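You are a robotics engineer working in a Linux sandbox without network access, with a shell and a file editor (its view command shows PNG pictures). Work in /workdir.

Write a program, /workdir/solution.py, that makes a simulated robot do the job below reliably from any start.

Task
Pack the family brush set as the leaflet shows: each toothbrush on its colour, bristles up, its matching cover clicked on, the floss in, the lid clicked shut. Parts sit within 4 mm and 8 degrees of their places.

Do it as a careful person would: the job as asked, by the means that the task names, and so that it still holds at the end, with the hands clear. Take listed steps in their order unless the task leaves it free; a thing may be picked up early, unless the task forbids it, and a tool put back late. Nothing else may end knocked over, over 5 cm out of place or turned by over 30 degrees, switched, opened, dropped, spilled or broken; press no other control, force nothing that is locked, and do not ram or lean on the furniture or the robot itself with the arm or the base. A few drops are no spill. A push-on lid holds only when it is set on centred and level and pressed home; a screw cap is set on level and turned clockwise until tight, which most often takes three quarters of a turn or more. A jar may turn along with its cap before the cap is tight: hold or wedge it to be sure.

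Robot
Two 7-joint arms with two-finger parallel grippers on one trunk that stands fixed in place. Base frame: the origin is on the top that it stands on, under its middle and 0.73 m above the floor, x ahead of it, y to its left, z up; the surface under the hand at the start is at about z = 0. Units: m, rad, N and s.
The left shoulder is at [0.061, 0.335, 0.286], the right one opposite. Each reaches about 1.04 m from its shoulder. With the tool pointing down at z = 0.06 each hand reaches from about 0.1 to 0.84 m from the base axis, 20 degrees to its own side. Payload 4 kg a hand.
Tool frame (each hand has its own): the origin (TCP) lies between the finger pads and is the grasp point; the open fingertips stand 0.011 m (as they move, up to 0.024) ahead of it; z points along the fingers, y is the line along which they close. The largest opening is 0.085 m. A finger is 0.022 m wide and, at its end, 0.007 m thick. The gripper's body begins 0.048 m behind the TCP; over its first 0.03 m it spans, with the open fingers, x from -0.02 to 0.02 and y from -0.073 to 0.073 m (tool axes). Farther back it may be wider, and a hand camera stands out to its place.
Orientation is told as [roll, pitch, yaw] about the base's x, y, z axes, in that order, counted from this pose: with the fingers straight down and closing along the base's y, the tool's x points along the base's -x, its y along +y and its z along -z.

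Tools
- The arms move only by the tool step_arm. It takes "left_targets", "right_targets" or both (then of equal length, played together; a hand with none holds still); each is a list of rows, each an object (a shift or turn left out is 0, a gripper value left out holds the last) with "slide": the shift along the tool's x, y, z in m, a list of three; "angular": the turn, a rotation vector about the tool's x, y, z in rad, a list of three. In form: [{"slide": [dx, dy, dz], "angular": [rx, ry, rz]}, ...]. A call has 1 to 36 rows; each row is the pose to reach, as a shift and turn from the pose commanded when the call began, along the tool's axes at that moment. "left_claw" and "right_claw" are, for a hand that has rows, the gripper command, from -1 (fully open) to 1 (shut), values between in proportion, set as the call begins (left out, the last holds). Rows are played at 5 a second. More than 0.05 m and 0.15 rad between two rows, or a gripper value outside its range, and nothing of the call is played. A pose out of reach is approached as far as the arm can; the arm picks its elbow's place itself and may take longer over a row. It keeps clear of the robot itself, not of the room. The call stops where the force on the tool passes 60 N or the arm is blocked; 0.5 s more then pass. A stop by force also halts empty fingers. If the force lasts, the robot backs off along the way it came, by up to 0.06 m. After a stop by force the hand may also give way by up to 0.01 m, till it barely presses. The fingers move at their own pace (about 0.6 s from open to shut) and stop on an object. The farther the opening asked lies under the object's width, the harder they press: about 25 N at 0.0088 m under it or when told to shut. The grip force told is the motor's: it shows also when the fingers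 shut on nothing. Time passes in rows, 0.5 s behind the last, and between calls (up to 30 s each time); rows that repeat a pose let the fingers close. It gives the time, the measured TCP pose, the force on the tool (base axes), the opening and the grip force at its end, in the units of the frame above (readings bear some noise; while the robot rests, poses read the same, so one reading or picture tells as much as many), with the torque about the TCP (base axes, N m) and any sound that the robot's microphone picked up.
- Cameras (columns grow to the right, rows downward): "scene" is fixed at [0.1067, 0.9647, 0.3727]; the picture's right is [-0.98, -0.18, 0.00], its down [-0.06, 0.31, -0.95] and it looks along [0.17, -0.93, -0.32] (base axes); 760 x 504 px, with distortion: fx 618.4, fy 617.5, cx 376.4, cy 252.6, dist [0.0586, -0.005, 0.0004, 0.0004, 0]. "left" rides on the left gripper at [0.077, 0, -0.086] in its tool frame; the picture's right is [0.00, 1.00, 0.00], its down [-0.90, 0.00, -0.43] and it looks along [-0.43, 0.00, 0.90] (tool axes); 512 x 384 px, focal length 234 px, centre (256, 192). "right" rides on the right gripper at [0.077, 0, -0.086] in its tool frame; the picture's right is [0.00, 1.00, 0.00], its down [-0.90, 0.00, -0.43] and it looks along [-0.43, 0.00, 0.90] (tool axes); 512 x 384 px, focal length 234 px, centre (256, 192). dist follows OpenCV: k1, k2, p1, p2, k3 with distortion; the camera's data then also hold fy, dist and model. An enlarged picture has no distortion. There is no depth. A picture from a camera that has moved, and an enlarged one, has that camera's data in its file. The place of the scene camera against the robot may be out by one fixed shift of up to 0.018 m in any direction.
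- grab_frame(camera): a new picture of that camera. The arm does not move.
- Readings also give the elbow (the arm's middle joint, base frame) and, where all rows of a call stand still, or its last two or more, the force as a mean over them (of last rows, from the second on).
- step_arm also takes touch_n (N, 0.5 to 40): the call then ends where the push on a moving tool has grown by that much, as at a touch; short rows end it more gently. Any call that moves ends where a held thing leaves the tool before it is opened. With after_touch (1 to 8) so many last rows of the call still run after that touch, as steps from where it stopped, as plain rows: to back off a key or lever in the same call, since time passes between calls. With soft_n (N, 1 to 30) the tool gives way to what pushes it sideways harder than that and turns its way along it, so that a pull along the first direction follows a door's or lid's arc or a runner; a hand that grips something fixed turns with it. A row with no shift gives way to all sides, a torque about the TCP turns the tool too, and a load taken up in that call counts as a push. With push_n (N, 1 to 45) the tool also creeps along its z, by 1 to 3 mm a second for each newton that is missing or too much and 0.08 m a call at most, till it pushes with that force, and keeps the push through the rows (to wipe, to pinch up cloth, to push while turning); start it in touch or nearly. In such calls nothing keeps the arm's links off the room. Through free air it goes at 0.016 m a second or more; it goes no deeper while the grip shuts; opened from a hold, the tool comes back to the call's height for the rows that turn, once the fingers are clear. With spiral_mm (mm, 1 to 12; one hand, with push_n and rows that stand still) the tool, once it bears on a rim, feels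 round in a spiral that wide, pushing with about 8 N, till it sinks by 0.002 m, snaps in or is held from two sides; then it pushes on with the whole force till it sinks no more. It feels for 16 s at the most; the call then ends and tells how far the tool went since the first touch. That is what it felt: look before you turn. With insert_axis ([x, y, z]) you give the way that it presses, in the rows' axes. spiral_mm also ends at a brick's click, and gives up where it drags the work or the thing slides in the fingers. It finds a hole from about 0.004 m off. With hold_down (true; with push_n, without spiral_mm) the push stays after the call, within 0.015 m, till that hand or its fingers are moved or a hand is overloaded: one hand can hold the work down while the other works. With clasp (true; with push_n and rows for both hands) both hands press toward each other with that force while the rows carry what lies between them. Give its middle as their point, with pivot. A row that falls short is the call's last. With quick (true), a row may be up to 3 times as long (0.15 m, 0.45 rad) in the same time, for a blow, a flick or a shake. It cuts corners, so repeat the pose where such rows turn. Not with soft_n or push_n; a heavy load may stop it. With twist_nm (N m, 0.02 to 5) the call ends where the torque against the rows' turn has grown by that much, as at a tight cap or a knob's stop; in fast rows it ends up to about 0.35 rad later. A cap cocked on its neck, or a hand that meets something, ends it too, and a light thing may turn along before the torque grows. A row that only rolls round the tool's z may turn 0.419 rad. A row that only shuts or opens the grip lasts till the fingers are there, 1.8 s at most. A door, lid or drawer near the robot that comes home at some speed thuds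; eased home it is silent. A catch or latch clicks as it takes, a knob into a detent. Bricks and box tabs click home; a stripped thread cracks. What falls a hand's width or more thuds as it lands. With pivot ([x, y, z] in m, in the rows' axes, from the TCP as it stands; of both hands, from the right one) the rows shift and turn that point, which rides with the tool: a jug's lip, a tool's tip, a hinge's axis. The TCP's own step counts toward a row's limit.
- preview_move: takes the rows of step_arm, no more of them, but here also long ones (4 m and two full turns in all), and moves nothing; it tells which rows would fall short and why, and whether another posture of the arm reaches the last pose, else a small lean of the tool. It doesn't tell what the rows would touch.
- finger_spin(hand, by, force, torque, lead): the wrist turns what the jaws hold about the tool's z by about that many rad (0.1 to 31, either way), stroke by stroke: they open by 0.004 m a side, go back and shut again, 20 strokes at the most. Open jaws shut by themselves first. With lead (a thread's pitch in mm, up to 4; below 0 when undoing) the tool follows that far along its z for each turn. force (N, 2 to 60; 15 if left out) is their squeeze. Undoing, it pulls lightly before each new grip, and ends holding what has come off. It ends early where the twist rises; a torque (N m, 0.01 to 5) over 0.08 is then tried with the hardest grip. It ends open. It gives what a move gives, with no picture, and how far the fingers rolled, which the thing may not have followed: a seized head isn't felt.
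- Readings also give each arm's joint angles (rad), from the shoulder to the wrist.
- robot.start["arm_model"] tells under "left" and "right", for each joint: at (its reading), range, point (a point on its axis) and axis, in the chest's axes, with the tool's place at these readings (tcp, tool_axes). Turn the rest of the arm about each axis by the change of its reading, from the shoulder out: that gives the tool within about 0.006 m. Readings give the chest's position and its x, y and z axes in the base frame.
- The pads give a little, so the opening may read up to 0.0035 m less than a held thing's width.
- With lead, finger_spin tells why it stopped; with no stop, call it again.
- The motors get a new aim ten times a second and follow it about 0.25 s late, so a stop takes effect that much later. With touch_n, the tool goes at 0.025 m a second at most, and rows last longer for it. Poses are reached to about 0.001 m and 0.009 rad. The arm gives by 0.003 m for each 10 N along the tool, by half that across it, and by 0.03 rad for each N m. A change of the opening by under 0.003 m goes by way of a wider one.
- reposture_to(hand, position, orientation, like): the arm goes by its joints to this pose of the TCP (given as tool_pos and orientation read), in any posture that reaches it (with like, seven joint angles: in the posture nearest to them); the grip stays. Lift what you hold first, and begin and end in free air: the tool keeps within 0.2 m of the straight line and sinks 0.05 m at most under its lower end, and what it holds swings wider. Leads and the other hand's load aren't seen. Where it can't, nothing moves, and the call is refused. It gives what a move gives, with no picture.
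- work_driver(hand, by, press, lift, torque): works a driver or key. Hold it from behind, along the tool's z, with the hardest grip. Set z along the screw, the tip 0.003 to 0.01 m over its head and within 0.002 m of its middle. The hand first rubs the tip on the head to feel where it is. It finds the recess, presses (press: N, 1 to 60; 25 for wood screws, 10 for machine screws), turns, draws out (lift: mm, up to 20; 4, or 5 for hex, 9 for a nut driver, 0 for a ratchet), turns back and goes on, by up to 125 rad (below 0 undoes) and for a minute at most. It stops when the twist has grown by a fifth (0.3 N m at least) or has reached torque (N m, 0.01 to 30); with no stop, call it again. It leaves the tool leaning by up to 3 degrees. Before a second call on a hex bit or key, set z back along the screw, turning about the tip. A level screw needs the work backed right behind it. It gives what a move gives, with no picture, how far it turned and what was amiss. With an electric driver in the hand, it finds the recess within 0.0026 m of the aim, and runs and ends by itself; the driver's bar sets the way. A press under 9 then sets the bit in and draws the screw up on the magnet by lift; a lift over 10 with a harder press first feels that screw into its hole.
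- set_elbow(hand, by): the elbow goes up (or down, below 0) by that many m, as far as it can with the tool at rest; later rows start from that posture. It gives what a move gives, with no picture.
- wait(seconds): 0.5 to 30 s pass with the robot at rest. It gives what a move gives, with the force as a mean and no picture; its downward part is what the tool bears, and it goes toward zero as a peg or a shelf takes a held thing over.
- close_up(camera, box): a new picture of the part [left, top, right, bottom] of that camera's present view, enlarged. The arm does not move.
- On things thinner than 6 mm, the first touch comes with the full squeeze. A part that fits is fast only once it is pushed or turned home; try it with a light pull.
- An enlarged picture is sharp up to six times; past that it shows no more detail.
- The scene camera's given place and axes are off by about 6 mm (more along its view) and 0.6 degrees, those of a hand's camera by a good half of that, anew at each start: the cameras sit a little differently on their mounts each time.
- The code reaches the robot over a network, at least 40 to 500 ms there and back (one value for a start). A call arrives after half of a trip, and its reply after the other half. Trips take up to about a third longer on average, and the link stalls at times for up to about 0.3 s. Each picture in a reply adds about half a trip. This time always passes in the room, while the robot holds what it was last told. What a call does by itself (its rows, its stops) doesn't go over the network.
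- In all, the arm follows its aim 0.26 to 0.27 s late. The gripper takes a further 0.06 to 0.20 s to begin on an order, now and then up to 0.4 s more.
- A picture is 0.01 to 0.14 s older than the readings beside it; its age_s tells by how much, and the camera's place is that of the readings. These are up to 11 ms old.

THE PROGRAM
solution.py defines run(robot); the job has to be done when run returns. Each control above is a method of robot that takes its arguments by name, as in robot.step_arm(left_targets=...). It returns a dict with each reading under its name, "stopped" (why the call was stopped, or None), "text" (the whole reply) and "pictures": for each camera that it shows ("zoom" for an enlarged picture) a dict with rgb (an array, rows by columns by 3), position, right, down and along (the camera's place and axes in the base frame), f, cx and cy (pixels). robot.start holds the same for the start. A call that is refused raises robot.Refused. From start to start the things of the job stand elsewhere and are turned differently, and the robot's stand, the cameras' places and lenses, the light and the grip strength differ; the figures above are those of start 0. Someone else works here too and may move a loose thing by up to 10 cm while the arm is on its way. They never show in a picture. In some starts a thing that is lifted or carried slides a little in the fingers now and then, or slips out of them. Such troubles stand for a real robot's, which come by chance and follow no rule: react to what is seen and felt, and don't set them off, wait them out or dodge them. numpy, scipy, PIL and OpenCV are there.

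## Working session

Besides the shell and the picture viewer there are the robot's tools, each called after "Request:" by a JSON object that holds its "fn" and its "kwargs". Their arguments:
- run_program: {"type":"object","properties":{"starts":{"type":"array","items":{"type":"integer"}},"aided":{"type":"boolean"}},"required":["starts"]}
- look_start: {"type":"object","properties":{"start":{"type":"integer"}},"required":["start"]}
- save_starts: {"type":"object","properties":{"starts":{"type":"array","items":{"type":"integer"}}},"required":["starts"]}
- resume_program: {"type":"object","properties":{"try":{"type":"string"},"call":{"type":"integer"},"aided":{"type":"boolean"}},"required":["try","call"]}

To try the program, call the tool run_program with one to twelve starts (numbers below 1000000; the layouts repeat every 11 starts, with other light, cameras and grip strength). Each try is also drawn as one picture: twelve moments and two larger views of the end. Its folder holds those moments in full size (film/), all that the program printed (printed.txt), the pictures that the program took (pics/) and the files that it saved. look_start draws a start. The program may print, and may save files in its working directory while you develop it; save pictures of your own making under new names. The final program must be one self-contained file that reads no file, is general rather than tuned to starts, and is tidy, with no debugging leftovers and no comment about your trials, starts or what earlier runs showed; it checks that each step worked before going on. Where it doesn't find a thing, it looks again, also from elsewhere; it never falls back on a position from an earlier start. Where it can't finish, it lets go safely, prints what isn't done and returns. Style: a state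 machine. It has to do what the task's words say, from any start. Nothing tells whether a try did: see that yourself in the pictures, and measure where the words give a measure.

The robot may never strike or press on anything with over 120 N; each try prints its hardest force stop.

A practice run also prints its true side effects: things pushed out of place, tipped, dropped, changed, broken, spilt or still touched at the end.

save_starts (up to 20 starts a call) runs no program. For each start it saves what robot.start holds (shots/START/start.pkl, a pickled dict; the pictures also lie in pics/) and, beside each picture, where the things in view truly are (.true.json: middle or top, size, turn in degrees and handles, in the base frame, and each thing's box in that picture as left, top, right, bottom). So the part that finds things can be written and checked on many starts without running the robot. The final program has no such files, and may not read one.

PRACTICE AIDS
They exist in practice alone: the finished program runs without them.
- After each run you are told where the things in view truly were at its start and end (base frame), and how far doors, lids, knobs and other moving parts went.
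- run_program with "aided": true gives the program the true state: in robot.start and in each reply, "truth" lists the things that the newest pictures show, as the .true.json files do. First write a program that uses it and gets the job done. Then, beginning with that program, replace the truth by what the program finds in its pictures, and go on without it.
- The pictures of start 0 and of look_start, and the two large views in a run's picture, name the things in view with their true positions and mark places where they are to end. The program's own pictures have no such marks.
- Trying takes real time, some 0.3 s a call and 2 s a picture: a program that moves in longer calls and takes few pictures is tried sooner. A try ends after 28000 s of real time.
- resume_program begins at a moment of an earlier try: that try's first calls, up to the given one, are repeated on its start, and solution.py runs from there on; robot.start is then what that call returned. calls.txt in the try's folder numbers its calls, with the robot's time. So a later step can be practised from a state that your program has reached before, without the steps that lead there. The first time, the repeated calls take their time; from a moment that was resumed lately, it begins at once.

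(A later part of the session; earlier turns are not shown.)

```bash
cd /workdir && ls -la . src dev runs && cat src/10_geometry.py
```

```text
.:
total 56
drwxr-xr-x  8 agent agent  4096 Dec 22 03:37 .
drwxr-xr-x 22 root  root   4096 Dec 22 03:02 ..
drwxr-xr-x  2 agent agent  4096 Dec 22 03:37 dev
drwxr-xr-x  2 agent agent  4096 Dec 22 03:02 pics
-rwxr-xr-x  1 agent agent    75 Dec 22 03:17 py
drwxr-xr-x  9 agent agent  4096 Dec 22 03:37 runs
drwxr-xr-x 13 agent agent  4096 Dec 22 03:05 shots
-rw-r--r--  1 agent agent 17007 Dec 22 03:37 solution.py
drwxr-xr-x  2 agent agent  4096 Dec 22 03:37 src
drwxr-xr-x  3 agent agent  4096 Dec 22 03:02 start0

dev:
total 32
drwxr-xr-x 2 agent agent 4096 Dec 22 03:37 .
drwxr-xr-x 8 agent agent 4096 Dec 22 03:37 ..
-rw-r--r-- 1 agent agent 2545 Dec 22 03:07 base.py
-rw-r--r-- 1 agent agent 1483 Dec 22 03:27 exp.py
-rw-r--r-- 1 agent agent  998 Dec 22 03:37 exp2.py
-rw-r--r-- 1 agent agent 1699 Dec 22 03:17 geo.py
-rw-r--r-- 1 agent agent 2115 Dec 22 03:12 kin.py
-rw-r--r-- 1 agent agent  307 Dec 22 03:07 mont.py

runs:
total 36
drwxr-xr-x 9 agent agent 4096 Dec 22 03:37 .
drwxr-xr-x 8 agent agent 4096 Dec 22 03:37 ..
drwxr-xr-x 4 agent agent 4096 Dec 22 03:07 002_start0
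drwxr-xr-x 4 agent agent 4096 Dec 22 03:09 003_start0
drwxr-xr-x 4 agent agent 4096 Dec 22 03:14 004_start0
drwxr-xr-x 4 agent agent 4096 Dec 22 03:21 005_start0
drwxr-xr-x 4 agent agent 4096 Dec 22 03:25 006_start0
drwxr-xr-x 4 agent agent 4096 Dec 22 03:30 007_start0
drwxr-xr-x 4 agent agent 4096 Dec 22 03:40 008_start0

src:
total 24
drwxr-xr-x 2 agent agent  4096 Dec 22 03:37 .
drwxr-xr-x 8 agent agent  4096 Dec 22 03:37 ..
-rw-r--r-- 1 agent agent  2931 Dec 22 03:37 10_geometry.py
-rw-r--r-- 1 agent agent 10138 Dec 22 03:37 30_motion.py
"""Packs the family brush set: brushes, head covers, floss, lid.

Lengths are in metres and angles in radians; poses are 4 x 4 matrices. The case's frame has its origin on the
table under the case's middle, x across the lanes (away from the floss pocket) and y from the heads to the tails.
A part's frame has its origin in the part's middle, x along it and z out of its top.
"""
import functools
import itertools
from dataclasses import dataclass, field

import cv2
import numpy as np
from scipy import ndimage
from scipy.optimize import least_squares
from scipy.spatial import cKDTree
from scipy.spatial.transform import Rotation

MM = 1e-3
X, Y, Z = np.eye(3)


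class Setback(Exception):
    """A step did not work; the job goes on by looking again."""


# ---------------------------------------------------------------------------------------------------- geometry

def shift(x=0.0, y=0.0, z=0.0):
    pose = np.eye(4)
    pose[:3, 3] = x, y, z
    return pose


def turn(vector):
    pose = np.eye(4)
    pose[:3, :3] = cv2.Rodrigues(np.asarray(vector, float))[0]
    return pose


def placed(pose, position):
    pose = pose.copy()
    pose[:3, 3] = position
    return pose


def nudged(pose, step):
    """The pose shifted by step[:3] and turned by step[3:], both along its own axes."""
    return pose @ placed(turn(step[3:]), step[:3])


def inverse(pose):
    result = np.eye(4)
    result[:3, :3] = pose[:3, :3].T
    result[:3, 3] = -pose[:3, :3].T @ pose[:3, 3]
    return result


def apply(pose, points):
    return np.asarray(points) @ pose[:3, :3].T + pose[:3, 3]


def rotation_vector(pose):
    return Rotation.from_matrix(pose[:3, :3]).as_rotvec()


def gap(first, second):
    """Distance and angle between two poses."""
    between = inverse(first) @ second
    return np.linalg.norm(between[:3, 3]), np.arccos(np.clip((np.trace(between) - 2) / 2, -1, 1))


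def unit(vector):
    return vector / np.maximum(np.linalg.norm(vector, axis=-1, keepdims=True), 1e-12)


def wrap(angle):
    return (angle + np.pi) % (2 * np.pi) - np.pi


def swing(source, target):
    """The rotation vector of the shortest turn from one direction to another."""
    axis = np.cross(source, target)
    return unit(axis) * np.arctan2(np.linalg.norm(axis), source @ target)


def heading(pose):
    return np.arctan2(pose[1, 0], pose[0, 0])


def tilt(pose):
    return np.arccos(np.clip(pose[2, 2], -1, 1))


def corners(x, y, z):
    """The corners of a box given by three ranges in millimetres."""
    return np.array(list(itertools.product(x, y, z)), float) * MM


DOWN = np.diag([-1.0, 1.0, -1.0, 1.0])
HALF_TURN = turn(np.pi * Z)


def tool_pose(position, yaw, pitch=0.0):
    """A tool that points down; a positive pitch lifts its camera."""
    return placed(turn(yaw * Z) @ turn(pitch * Y) @ DOWN, position)


def lean_and_yaw(tool):
    lean = swing(-Z, tool[:3, 2])
    return lean, heading(turn(-lean) @ tool @ DOWN)
```

```bash
cd /workdir && cat src/30_motion.py && cat dev/geo.py dev/exp2.py dev/mont.py py
```

```text
# ------------------------------------------------------------------------------------------------ room and arms

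WIDE_OPEN = 0.085
CAMERA_ON_TOOL = np.array([[0, -0.9029, -0.4299, 0.077], [1, 0, 0, 0], [0, -0.4299, 0.9029, -0.086], [0, 0, 0, 1]])
TOOL_LENGTH, UPPER_ARM, FOREARM = 0.3095, 0.4208, 0.3143
NEAR_REACH, FAR_REACH = 0.257, 0.718


def fingertip(opening):
    """How far the fingertips stand ahead of the tool's origin."""
    return 0.024 - 0.93 * (0.057 - np.sqrt(0.057 ** 2 - (opening / 2 - 0.005) ** 2))


def lattice(x, y, z, spacing):
    axes = [np.linspace(low, high, 1 + int(np.ceil((high - low) / spacing))) for low, high in (x, y, z)]
    return np.stack(np.meshgrid(*axes), -1).reshape(-1, 3)


@functools.lru_cache(maxsize=None)
def hand_points(narrow, wide):
    """Points on the fingers and on the rest of a hand whose opening moves between two widths."""
    fingers, body = [], []
    for opening in (narrow, wide):
        inner, tip = opening / 2, fingertip(opening)
        for back, thickness in ((0, 7.2), (9, 13), (22, 15)):
            height = (tip - back * MM,) * 2
            fingers.append(lattice((-0.0113, 0.0113), (inner, inner + thickness * MM), height, 0.003))
        body.append(lattice((-0.018, 0.018), (inner, inner + 0.026), (tip - 0.04,) * 2, 0.013))
    body.append(lattice((-0.02, 0.02), (0, 0.073), (-0.078, -0.048), 0.02))
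    body.append(lattice((0.066, 0.098), (0, 0.012), (-0.111, -0.081), 0.016))
    body.append(lattice((0.04, 0.08), (0, 0.045), (-0.18, -0.145), 0.025))
    around = np.linspace(0, np.pi, 7)
    for back in np.arange(0.085, 0.37, 0.03):
        radius = 0.04 if back < 0.13 else 0.048 if back < 0.25 else 0.065
        body.append(np.c_[radius * np.cos(around), radius * np.sin(around), np.full(len(around), -back)])
    return tuple(np.concatenate(side + [points * (1, -1, 1) for points in side]) for side in (fingers, body))


class Relief:
    """The height of everything on the table, as a map with one cell a millimetre."""
    ORIGIN, SIZE = np.array([-0.2, -0.9]), (1100, 1800)

    def __init__(self, solids):
        self.height = np.zeros(self.SIZE, np.float32)
        for solid in sorted(solids, key=lambda points: points[:, 2].max()):
            cells = np.round((solid[:, 1::-1] - self.ORIGIN[::-1]) / MM).astype(np.int32)
            cv2.fillConvexPoly(self.height, cv2.convexHull(cells), float(solid[:, 2].max()))
        self.padded = cv2.dilate(self.height, np.ones((13, 13), np.uint8)) + 0.004

    def cells(self, points):
        cells = np.clip(np.round((points[..., :2] - self.ORIGIN) / MM).astype(int), 0, np.subtract(self.SIZE, 1))
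        return cells[..., 0], cells[..., 1]

    def clearance(self, points, padded=False):
        return float((points[:, 2] - (self.padded if padded else self.height)[self.cells(points)]).min())

    def fits(self, tool, narrow, wide=None, spare=0.001):
        fingers, body = hand_points(round(narrow, 3), round(wide or narrow, 3))
        return self.clearance(apply(tool, fingers)) >= spare and self.clearance(apply(tool, body), True) >= 0

    def passes(self, tool, opening, load=None):
        """Whether the hand, with the points of its load, has room to travel through this pose."""
        points = np.concatenate(hand_points(round(opening, 3), round(opening, 3)) + (() if load is None else (load,)))
        return self.clearance(apply(tool, points), True) >= 0.002


class Arm:
    """One arm. Every move is reckoned from the measured pose and checked on arrival."""

    def __init__(self, link, name):
        self.link, self.name = link, name
        start, model = link.reply, link.reply["arm_model"][name]
        self.shoulder = np.array(model["point"][1]) @ np.array(start["chest axes"]) + start["chest position"]
        self.sense = np.sign(model["axis"][0][2])
        self.mount = np.eye(4)
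        self.case = None

    def reading(self, name):
        return self.link.reply[f"{self.name}_{name}"]

    @property
    def pose(self):
        angles = Rotation.from_euler("xyz", self.reading("orientation"))
        return placed(turn(angles.as_rotvec()) @ DOWN, self.reading("tool_pos"))

    @property
    def opening(self):
        return self.reading("grip_width")

    @property
    def force(self):
        return np.array(self.reading("wrist_force"))

    def wrist(self, tool):
        return tool[:3, 3] - TOOL_LENGTH * tool[:3, 2] - self.shoulder

    def bearing(self, tool):
        wrist = self.wrist(tool)
        return np.arctan2(wrist[1], wrist[0])

    def twist(self, tool):
        """The last joint's angle for this pose, counted from the middle of its range."""
        return wrap(lean_and_yaw(tool)[1] - self.bearing(tool) - np.pi)

    def posture(self, tool):
        """Rough joint angles for this pose, with the elbow up."""
        wrist, bearing = self.wrist(tool), self.bearing(tool)
        elbow = np.arccos(np.clip((wrist @ wrist - UPPER_ARM ** 2 - FOREARM ** 2) / (2 * UPPER_ARM * FOREARM), -1, 1))
        shoulder = (np.arctan2(np.hypot(*wrist[:2]), wrist[2])
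                    - np.arctan2(FOREARM * np.sin(elbow), UPPER_ARM + FOREARM * np.cos(elbow)))
        slope = shoulder + elbow
        forearm = np.array([np.sin(slope) * np.cos(bearing), np.sin(slope) * np.sin(bearing), np.cos(slope)])
        bend = np.arccos(np.clip(forearm @ tool[:3, 2], -1, 1))
        return [self.sense * bearing, shoulder, 0.0, elbow, 0.0, bend, self.sense * self.twist(tool)]

    def strain(self, tool):
        """Zero for an easy pose, more near the arm's limits, infinite beyond them."""
        reach = np.linalg.norm(self.wrist(tool))
        if not NEAR_REACH <= reach <= FAR_REACH:
            return np.inf
        joints = self.posture(tool)
        margins = np.array([(reach - NEAR_REACH) / 0.04, (FAR_REACH - reach) / 0.03,
                            (1.95 - joints[5]) / 0.2, (2.9 - abs(joints[6])) / 0.4])
        return np.inf if margins.min() < 0 else float(np.maximum(1 - margins, 0).sum())

    def way(self, stations, stride=0.04, swivel=0.13):
        """Rows from the present pose through the stations, turning the way that the wrist allows."""
        here, rows = self.pose, []
        joint = self.sense * self.reading("joint angles")[6]
        twist = joint + wrap(self.twist(here) - joint)
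        for station in stations:
            (lean, yaw), (next_lean, next_yaw) = lean_and_yaw(here), lean_and_yaw(station)
            spin = self.twist(station) - twist + wrap(self.bearing(station) - self.bearing(here))
            if gap(here, station)[1] < 0.1:
                spin = wrap(next_yaw - yaw)
            distance = np.linalg.norm(station[:3, 3] - here[:3, 3])
            count = int(np.ceil(max(distance / stride, np.hypot(spin, np.linalg.norm(next_lean - lean)) / swivel, 1)))
            for share in np.arange(1, count + 1) / count:
                row = placed(turn(lean + share * (next_lean - lean)) @ turn((yaw + share * spin) * Z) @ DOWN,
                             here[:3, 3] + share * (station[:3, 3] - here[:3, 3]))
                wrist = self.wrist(row)
                lack = np.sqrt(max(NEAR_REACH ** 2 - wrist[2] ** 2, 0)) - np.hypot(*wrist[:2])
                if lack > 0 and share < 1 and distance > 0.08:
                    row[:2, 3] += lack * unit(wrist[:2])
                rows.append(row)
            twist += spin - wrap(self.bearing(station) - self.bearing(here))
            here = station
        return rows

    def targets(self, rows):
        back = inverse(self.pose)
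        return {f"{self.name}_targets": [{"slide": (back @ row)[:3, 3].tolist(),
                                          "angular": rotation_vector(back @ row).tolist()} for row in rows]}

    def reaches(self, rows):
        keep = np.unique(np.linspace(0, len(rows) - 1, min(len(rows), 36)).round().astype(int))
        try:
            return "fall short" not in self.link.robot.preview_move(**self.targets([rows[i] for i in keep]))["text"]
        except self.link.robot.Refused:
            return False

    def play(self, rows, opening=None, **options):
        """Plays the rows; returns why they were stopped, or None."""
        if opening is not None:
            options[f"{self.name}_claw"] = float(np.clip(1 - 2 * opening / WIDE_OPEN, -1, 1))
        for first in range(0, len(rows), 36):
            part = rows[first:first + 36]
            stopped = self.link.call("step_arm", **self.targets(part), **options)["stopped"]
            if stopped:
                return stopped
            if first + 36 < len(rows):
                self.expect(part[-1])
        return None

    def expect(self, tool):
        distance, angle = gap(self.pose, tool)
        if distance > 0.004 or angle > 0.03:
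            raise Setback(f"the {self.name} arm fell short by {distance / MM:.0f} mm and {np.degrees(angle):.0f} degrees")

    def follow(self, rows, opening=None):
        stopped = self.play(rows, opening)
        if stopped:
            raise Setback(stopped)
        self.expect(rows[-1])

    def move(self, *stations, opening=None, stride=0.02):
        self.follow(self.way(stations, stride), opening)

    def feel(self, tool, force, stride):
        """Moves until the pose is reached or the tool meets something; tells whether it met something."""
        stopped = self.play(self.way([tool], stride, 0.03), touch_n=force)
        if stopped and "left the tool" in stopped:
            raise Setback(stopped)
        return bool(stopped)

    def set_fingers(self, opening):
        self.play([self.pose], opening)


class Link:
    """The robot, with its newest readings and the sounds heard so far."""

    def __init__(self, robot):
        self.robot, self.reply, self.sounds = robot, dict(robot.start), []

    def call(self, control, **arguments):
        try:
            reply = getattr(self.robot, control)(**arguments)
        except self.robot.Refused as refusal:
            raise Setback(f"{control} was refused: {refusal}") from None
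        self.reply.update(reply)
        if reply.get("heard"):
            self.sounds.append(reply["heard"])
        return reply


import sys; sys.path.insert(0,'/workdir/dev')
from base import *
from PIL import Image
import json,glob
np.set_printoptions(linewidth=200,suppress=True,precision=2)
MR=np.array([-4.57,2.64,2.64,.92,-1.16,-4.87]); ML=np.array([-.65,3.67,3.17,7.08,-3.85,-2.52])
def cam(z,m):
    C=np.c_[z['right'],z['down'],z['along']]; C=Rot.from_matrix(C).as_matrix()
    return z['position']+C@m[:3]*1e-3, C@Rot.from_rotvec(m[3:6]*1e-3).as_matrix()
def pr(z,m,P):
    t,C=cam(z,m); d=(P-t)@C
    return np.stack([z['cx']+z['f']*d[...,0]/d[...,2],z['cy']+z['f']*d[...,1]/d[...,2]],-1)-.5
def rect(z,m,c,x0,x1,y0,y1,h,s=8,grid=5):
    X,Y=np.meshgrid(np.arange(x0,x1,1/s),np.arange(y0,y1,1/s),indexing='ij')
    uv=pr(z,m,np.stack([X+c[0],Y+c[1],X*0+h],-1)*1e-3).astype(np.float32)
    im=cv2.remap(z['rgb'],uv[...,0],uv[...,1],cv2.INTER_CUBIC)
    for k in range(int(np.ceil(x0/grid))*grid,x1,grid):
        p=int((k-x0)*s); cv2.line(im,(0,p),(10,p),(0,255,255)); cv2.putText(im,str(k),(12,p+4),0,.35,(0,255,255))
    for k in range(int(np.ceil(y0/grid))*grid,y1,grid):
        p=int((k-y0)*s); cv2.line(im,(p,0),(p,10),(0,255,255)); cv2.putText(im,str(k),(p-10,22),0,.35,(0,255,255))
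    return im
def tri(obs):
    A=np.zeros((3,3)); b=np.zeros(3)
    for z,m,u,v in obs:
        t,C=cam(z,m); d=C@[(u+.5-z['cx'])/z['f'],(v+.5-z['cy'])/z['f'],1]; d/=np.linalg.norm(d)
        M=np.eye(3)-np.outer(d,d); A+=M; b+=M@t
    P=np.linalg.solve(A,b)
    return P*1e3,[(pr(z,m,P)-[u,v]).round(1).tolist() for z,m,u,v in obs]
def load(f):
    z=json.load(open(f.replace('.png','.json'))); z={k:(np.array(v) if isinstance(v,list) else v) for k,v in z.items()}
    z['rgb']=np.array(Image.open(f).convert('RGB')); return z
import pickle
def show(tag,a):
    r=a.link.reply; h=a.name
    print(tag,r['clock'],r[h+'_tool_pos'],r[h+'_orientation'],'F',r[h+'_wrist_force'],'w',r[h+'_grip_width'],r[h+'_grip_force'],r['stopped'] or '',a.link.sounds or ''); a.link.sounds.clear()
def tr(a,*names):
    r=a.link.robot.grab_frame(camera=a.name); out=None
    for t in r['truth']:
        if t['name'] in names: print('   T',t['name'],t['centre'],t['yaw'],t['tilt'],t['foot_top_z']); out=np.array(t['centre']),np.radians(t['yaw'])
    return out
def near(yaw,ref): return (yaw-ref+np.pi/2)%np.pi-np.pi/2+ref
def zoom(a,P,k):
    d=apply(inverse(a.pose@CAMERA_ON_TOOL),P); u,v=233.5*d[:2]/d[2]+[256,192]; w,hh=256/k,192/k
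    u=np.clip(u,w,512-w); v=np.clip(v,hh,384-hh)
    return a.link.robot.close_up(camera=a.name,box=[int(u-w),int(v-hh),int(u-w)+int(2*w),int(v-hh)+int(2*hh)])['pictures']['zoom']
def tipat(P,yaw,pitch=0,w=.012): return tool_pose(P,yaw,pitch)@shift(0,0,-fingertip(w))
def up(a,d): a.move(shift(0,0,d)@a.pose)
import sys
from PIL import Image
out=sys.argv[1]; n=int(sys.argv[2]); fs=sys.argv[3:]
ims=[Image.open(f).convert('RGB') for f in fs]
w=max(i.width for i in ims); h=max(i.height for i in ims)
W=Image.new('RGB',(w*n,h*((len(ims)+n-1)//n)))
for k,i in enumerate(ims): W.paste(i,(w*(k%n),h*(k//n)))
W.save(out)
#!/bin/bash
PYTHONPATH=/workdir/dev:/workdir:$PYTHONPATH exec python3 "$@"
```

View /workdir/start0/pics/000_scene.png

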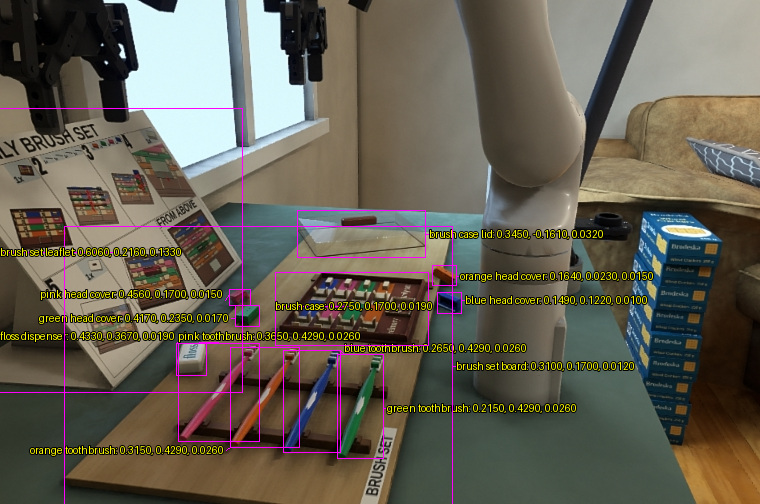

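```bash
cd /workdir && sed -n '/^def run/,$p' solution.py; cat runs/008_start0/printed.txt; ls runs/008_start0/pics; ls runs/00[3-6]_start0/pics
```

```text
def run(robot):
    link=Link(robot); L,R=Arm(link,'left'),Arm(link,'right'); H=np.pi/2
    def brush(a,name,x0,x1,pit):
        a.move(tipat([x0,.434,.09],H,pit),opening=.03,stride=.04); c,y=tr(a,name)
        a.move(tipat([x0,.434,.019],H,pit)); a.set_fingers(0); up(a,.03)
        a.move(tipat([x1,.175,.05],H,pit),stride=.04); a.feel(tipat([x1,.175,.017],H,pit),2,.002); show('seat',a)
        a.set_fingers(.02); up(a,.06); tr(a,name)
    def cover(a,name,x1,P,yaw):
        a.move(tool_pose(P+[.12],yaw),opening=.032,stride=.04); c,y=tr(a,name)
        a.move(tool_pose([c[0],c[1],.09],near(y,yaw))); c,y=tr(a,name)
        a.move(tipat([c[0],c[1],c[2]],near(y,yaw))); a.set_fingers(0); show('grip',a); up(a,.035)
        a.move(tool_pose([x1,.095,.07],yaw),stride=.04); tr(a,name)
        a.move(tool_pose([x1,.095,.056],yaw)); a.feel(tool_pose([x1,.095,.045],yaw),3,.001); show('touch',a)
        for k in range(6):
            a.play([shift(0,0,-.002)@a.pose]*3); show('press',a)
        a.play([shift(0,0,a.force[2]/2500)@a.pose]*3); show('ease',a)
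        a.play([shift(0,0,.002)@a.pose]*3); show('pull',a)
        a.play([shift(0,0,.004)@a.pose]*3); show('pull',a); tr(a,name,name.replace('head cover','toothbrush'))
        a.feel(shift(0,0,-.008)@a.pose,3,.001); show('touch',a)
        a.set_fingers(.023); show('open',a); up(a,.05); tr(a,name)
    R.move(tool_pose([.2,-.5,.3],-H),stride=.04)
    L.move(tool_pose([.35,.46,.25],H),stride=.04); brush(L,'pink toothbrush',.365,.3077,0)
    L.move(tool_pose([.35,.4,.25],H),tool_pose([.2,.635,.3],-H),stride=.04)
    R.move(tool_pose([.28,.1,.2],H),stride=.04); brush(R,'green toothbrush',.215,.2777,-.3)
    cover(R,'green head cover',.2777,[.39,.25],-H)
    # tilted pink: vertical grasp, set down
    a=R; a.move(tool_pose([.42,.17,.12],-.9),opening=.04); c,y=tr(a,'pink head cover')
    a.move(tool_pose([c[0],c[1],.09],near(y,-.9))); a.feel(tipat([c[0],c[1],c[2]-.004],near(y,-.9)),4,.005); show('down',a); a.set_fingers(0); show('grip',a); up(a,.04)
    tr(a,'pink head cover'); zoom(a,apply(a.pose,[0,0,.02]),3)
    a.move(tool_pose([.41,.05,.08],-H)); a.feel(tool_pose([.41,.05,.036],-H),2,.002); show('touch',a); a.set_fingers(.04); up(a,.05); tr(a,'pink head cover')
    cover(R,'pink head cover',.3077,[.41,.05],-H)
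    # flip blue: top faces 230 deg
    yaw=np.radians(50); a.move(tool_pose([.2,.1,.13],yaw-.9),opening=.05); c,y=tr(a,'blue head cover')
    yaw=np.radians(-130)
    a.move(tool_pose([c[0],c[1],.09],yaw)); c,y=tr(a,'blue head cover')
    a.move(tool_pose([c[0],c[1],.07],yaw,.9)); a.feel(tipat([c[0],c[1],.0115],yaw,.9,.036),4,.005); show('down',a); a.set_fingers(0); show('grip',a); up(a,.05)
    tr(a,'blue head cover'); zoom(a,apply(a.pose,[0,0,.02]),3)
    a.move(tool_pose([.40,.03,.08],-H,-.5)); tr(a,'blue head cover'); a.feel(tipat([.40,.03,.017],-H,-.5,.036),2,.002); show('touch',a); a.set_fingers(.05); up(a,.06); tr(a,'blue head cover')
   T pink toothbrush [0.365, 0.429, 0.026] -90.0 0 [0.02, 0.031]
seat 26.5 [0.3086, 0.1754, 0.0433] [-0.002, 0.002, 1.569] F [0.3, -0.6, 0.5] w 0.012 25.6 stopped in row 18 (left hand): the force on the tool changed by as much as was asked; the commanded pose now lies on the row's line, as far along as the tool got 
   T pink toothbrush [0.309, 0.17, 0.026] -90.0 0 [0.02, 0.031]
   T green toothbrush [0.215, 0.429, 0.026] -90.0 0 [0.02, 0.031]
seat 57.1 [0.2779, 0.1679, 0.0432] [-0.005, -0.302, 1.572] F [0.3, 0.4, 1.1] w 0.0121 24.5 stopped in row 16 (right hand): the force on the tool changed by as much as was asked; the commanded pose now lies on the row's line, as far along as the tool got 
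   T green toothbrush [0.279, 0.171, 0.026] -90.0 0 [0.02, 0.031]
   T green head cover [0.417, 0.235, 0.017] 87.0 0 [0.01, 0.024]
   T green head cover [0.417, 0.235, 0.017] 87.0 0 [0.01, 0.024]
grip 71.1 [0.4171, 0.2352, 0.041] [0.002, -0.002, -1.623] F [-1.2, 0.0, 0.4] w 0.0188 24.9  
   T green head cover [0.28, 0.096, 0.045] 90.0 0 [0.038, 0.052]
touch 78.1 [0.2771, 0.0947, 0.0542] [0.004, 0.005, -1.566] F [0.7, 0.4, 0.9] w 0.0188 24.5 stopped in row 5 (right hand): the force on the tool changed by as much as was asked; the commanded pose now lies on the row's line, as far along as the tool got 
press 79.5 [0.2772, 0.0949, 0.054] [0.004, 0.005, -1.566] F [0.3, -0.5, 4.4] w 0.0188 24.6  
press 80.8 [0.2773, 0.0955, 0.0541] [0.004, 0.005, -1.566] F [-0.1, -1.5, 8.2] w 0.0188 24.7  
press 82.2 [0.2775, 0.0954, 0.0527] [0.007, 0.007, -1.566] F [-1.0, -1.8, 10.0] w 0.0188 25.0  ['snap']
press 83.7 [0.2775, 0.0957, 0.0527] [0.007, 0.007, -1.566] F [-0.4, -0.4, 11.5] w 0.0188 24.8  
press 85.1 [0.2775, 0.0959, 0.0527] [0.007, 0.009, -1.566] F [-1.1, -2.0, 15.6] w 0.0188 24.6  
press 86.5 [0.2776, 0.0962, 0.0527] [0.007, 0.009, -1.566] F [0.4, -1.2, 19.4] w 0.0188 24.9  
ease 87.9 [0.2775, 0.0958, 0.0529] [0.005, 0.009, -1.566] F [-0.3, 0.3, 5.5] w 0.0188 24.9  
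pull 89.3 [0.2772, 0.0951, 0.053] [0.003, 0.006, -1.565] F [1.1, 0.6, 2.1] w 0.0188 25.2  
pull 91.4 [0.2772, 0.0933, 0.056] [0.003, 0.006, -1.565] F [0.3, 0.0, 0.2] w 0.0188 25.6  
   T green toothbrush [0.278, 0.17, 0.029] -91.0 0 [0.023, 0.035]
   T green head cover [0.277, 0.093, 0.031] 90.0 0 [0.024, 0.038]
touch 93.5 [0.2767, 0.0934, 0.053] [0.003, 0.006, -1.565] F [-0.7, -0.4, 0.2] w 0.0188 25.2 stopped in row 5 (right hand): the force on the tool changed by as much as was asked; the commanded pose now lies on the row's line, as far along as the tool got 
open 94.9 [0.2767, 0.0932, 0.0529] [0.002, 0.004, -1.571] F [0.5, 0.1, 0.6] w 0.0231 0.0  
   T green head cover [0.277, 0.093, 0.028] 90.0 0 [0.021, 0.035]
   T pink head cover [0.456, 0.17, 0.015] 127.0 27 [0.0, 0.029]
down 104.3 [0.4557, 0.1695, 0.0351] [0.002, -0.005, -0.927] F [-0.3, -0.7, -0.1] w 0.0404 0.1  
grip 105.5 [0.4556, 0.1695, 0.0355] [0.002, -0.005, -0.927] F [0.3, 0.1, -0.1] w 0.0223 24.2  
   T pink head cover [0.455, 0.171, 0.055] 126.0 27 [0.04, 0.069]
touch 114.3 [0.4101, 0.0505, 0.0454] [-0.004, -0.002, -1.572] F [-1.0, 0.1, 0.3] w 0.0223 24.7 stopped in row 20 (right hand): the force on the tool changed by as much as was asked; the commanded pose now lies on the row's line, as far along as the tool got 
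   T pink head cover [0.407, 0.055, 0.017] 86.0 0 [0.01, 0.024]
   T pink head cover [0.407, 0.055, 0.017] 86.0 0 [0.01, 0.024]
   T pink head cover [0.407, 0.055, 0.017] 86.0 0 [0.01, 0.024]
grip 123.8 [0.4064, 0.0549, 0.0411] [0.0, 0.002, -1.646] F [-0.4, -0.4, 0.2] w 0.0193 24.9  
   T pink head cover [0.307, 0.095, 0.044] 90.0 0 [0.037, 0.051]
touch 129.8 [0.3081, 0.0951, 0.0537] [-0.002, 0.003, -1.572] F [-0.2, -0.6, 1.4] w 0.0189 25.4 stopped in row 5 (right hand): the force on the tool changed by as much as was asked; the commanded pose now lies on the row's line, as far along as the tool got 
press 131.2 [0.3082, 0.0954, 0.0535] [-0.002, 0.003, -1.572] F [-0.1, -0.1, 4.3] w 0.0189 24.8  
press 132.6 [0.308, 0.0958, 0.0534] [0.0, 0.005, -1.572] F [1.4, -1.4, 5.6] w 0.0189 24.6  
press 134.0 [0.3082, 0.0961, 0.0532] [0.002, 0.007, -1.572] F [1.5, -0.7, 8.8] w 0.0189 25.3  
press 135.3 [0.3079, 0.0968, 0.0516] [0.002, 0.007, -1.572] F [-0.2, -0.2, 9.7] w 0.0189 24.5  
press 136.7 [0.3079, 0.0971, 0.0513] [0.004, 0.007, -1.571] F [-0.5, -1.4, 13.3] w 0.0189 24.3  
press 138.2 [0.3082, 0.0973, 0.0512] [0.004, 0.011, -1.571] F [-0.7, -1.6, 18.3] w 0.0189 24.8  
ease 139.6 [0.3074, 0.0965, 0.0518] [0.005, 0.002, -1.571] F [1.1, 0.0, 5.4] w 0.0189 24.8  
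pull 141.1 [0.3077, 0.0958, 0.0519] [0.003, 0.0, -1.571] F [0.3, 0.4, 3.9] w 0.0189 25.0  
pull 142.5 [0.3073, 0.0953, 0.0553] [0.004, -0.002, -1.571] F [0.0, 0.0, 0.2] w 0.0189 24.0  
   T pink toothbrush [0.308, 0.17, 0.026] -90.0 0 [0.02, 0.031]
   T pink head cover [0.307, 0.096, 0.031] 90.0 0 [0.024, 0.037]
touch 144.5 [0.3076, 0.0955, 0.0538] [0.004, 0.0, -1.571] F [-0.3, -0.3, 0.7] w 0.0189 24.7 stopped in row 4 (right hand): the force on the tool changed by as much as was asked; the commanded pose now lies on the row's line, as far along as the tool got 
open 146.0 [0.3075, 0.0955, 0.0537] [0.004, 0.0, -1.571] F [-0.1, 0.2, 0.2] w 0.0231 0.2  
   T pink head cover [0.308, 0.096, 0.029] 90.0 0 [0.022, 0.036]
   T blue head cover [0.149, 0.122, 0.01] 140.0 90 [0.0, 0.019]
   T blue head cover [0.149, 0.122, 0.01] 140.0 90 [0.0, 0.019]
down 163.2 [0.1418, 0.115, 0.0474] [0.004, 0.901, -2.267] F [-0.2, -0.6, -0.2] w 0.0502 0.0  
grip 164.5 [0.1419, 0.1151, 0.0474] [0.002, 0.899, -2.267] F [0.0, 0.0, 1.0] w 0.0 20.2  
   T blue head cover [0.149, 0.122, 0.01] 140.0 90 [0.0, 0.019]
   T blue head cover [0.149, 0.122, 0.01] 140.0 90 [0.0, 0.019]
touch 176.9 [0.4003, 0.042, 0.0367] [0.005, -0.497, -1.572] F [-0.3, -0.4, -0.2] w 0.0 20.0  
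   T blue head cover [0.149, 0.122, 0.01] 140.0 90 [0.0, 0.019]
000_left.json
000_left.png
000_right.json
000_right.png
000_scene.json
000_scene.png
006_left.json
006_left.png
016_left.json
016_left.png
022_right.json
022_right.png
032_right.json
032_right.png
035_right.json
035_right.png
037_right.json
037_right.png
043_right.json
043_right.png
058_right.json
058_right.png
063_right.json
063_right.png
065_right.json
065_right.png
072_right.json
072_right.png
073_zoom.json
073_zoom.png
079_right.json
079_right.png
081_right.json
081_right.png
084_right.json
084_right.png
089_right.json
089_right.png
103_right.json
103_right.png
108_right.json
108_right.png
111_right.json
111_right.png
113_right.json
113_right.png
119_right.json
119_right.png
120_zoom.json
120_zoom.png
123_right.json
123_right.png
127_right.json
127_right.png
runs/003_start0/pics:
000_left.json
000_left.png
000_right.json
000_right.png
000_scene.json
000_scene.png
004_left.json
004_left.png
005_zoom.json
005_zoom.png
006_zoom.json
006_zoom.png
007_zoom.json
007_zoom.png
008_zoom.json
008_zoom.png
009_zoom.json
009_zoom.png
010_zoom.json
010_zoom.png
011_zoom.json
011_zoom.png
017_zoom.json
017_zoom.png
022_zoom.json
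022_zoom.png
027_zoom.json
027_zoom.png
032_zoom.json
032_zoom.png
033_zoom.json
033_zoom.png
034_zoom.json
034_zoom.png
035_zoom.json
035_zoom.png
040_zoom.json
040_zoom.png
041_zoom.json
041_zoom.png
048_zoom.json
048_zoom.png
052_zoom.json
052_zoom.png
058_zoom.json
058_zoom.png
059_zoom.json
059_zoom.png
060_zoom.json
060_zoom.png
061_zoom.json
061_zoom.png

runs/004_start0/pics:
000_left.json
000_left.png
000_right.json
000_right.png
000_scene.json
000_scene.png
005_zoom.json
005_zoom.png
008_zoom.json
008_zoom.png
009_zoom.json
009_zoom.png
010_zoom.json
010_zoom.png
012_zoom.json
012_zoom.png
013_zoom.json
013_zoom.png
014_zoom.json
014_zoom.png
017_zoom.json
017_zoom.png
018_zoom.json
018_zoom.png
019_zoom.json
019_zoom.png
021_zoom.json
021_zoom.png
022_zoom.json
022_zoom.png
023_zoom.json
023_zoom.png
026_zoom.json
026_zoom.png
028_zoom.json
028_zoom.png
035_zoom.json
035_zoom.png
037_zoom.json
037_zoom.png
040_zoom.json
040_zoom.png
042_zoom.json
042_zoom.png
045_zoom.json
045_zoom.png
047_zoom.json
047_zoom.png

runs/005_start0/pics:
000_left.json
000_left.png
000_right.json
000_right.png
000_scene.json
000_scene.png
007_zoom.json
007_zoom.png
008_zoom.json
008_zoom.png
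014_left.json
014_left.png
015_zoom.json
015_zoom.png
016_zoom.json
016_zoom.png
029_left.json
029_left.png
030_zoom.json
030_zoom.png
031_zoom.json
031_zoom.png
038_left.json
038_left.png
040_zoom.json
040_zoom.png
041_zoom.json
041_zoom.png
054_zoom.json
054_zoom.png
059_left.json
059_left.png
060_zoom.json
060_zoom.png
061_zoom.json
061_zoom.png
070_left.json
070_left.png
071_zoom.json
071_zoom.png
083_zoom.json
083_zoom.png
088_zoom.json
088_zoom.png
093_zoom.json
093_zoom.png

runs/006_start0/pics:
000_left.json
000_left.png
000_right.json
000_right.png
000_scene.json
000_scene.png
012_left.json
012_left.png
018_left.json
018_left.png
020_left.json
020_left.png
027_left.json
027_left.png
028_zoom.json
028_zoom.png
029_zoom.json
029_zoom.png
041_zoom.json
041_zoom.png
046_left.json
046_left.png
047_zoom.json
047_zoom.png
048_zoom.json
048_zoom.png
054_right.json
054_right.png
056_zoom.json
056_zoom.png
057_zoom.json
057_zoom.png
060_zoom.json
060_zoom.png
061_zoom.json
061_zoom.png
063_right.json
063_right.png
071_right.json
071_right.png
072_zoom.json
072_zoom.png
089_zoom.json
089_zoom.png
093_right.json
093_right.png
094_zoom.json
094_zoom.png
```

```bash
cd /workdir && ./py dev/mont.py /tmp/m1.png 4 runs/003_start0/pics/0{04_left,05_zoom,06_zoom,07_zoom,17_zoom,22_zoom,27_zoom,33_zoom,34_zoom,40_zoom,52_zoom,59_zoom}.png && ./py dev/mont.py /tmp/m2.png 4 runs/005_start0/pics/0{07,15,16,30,31,40,41,54,60,71,83,88}_zoom.png
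```

```text
(no output)
```

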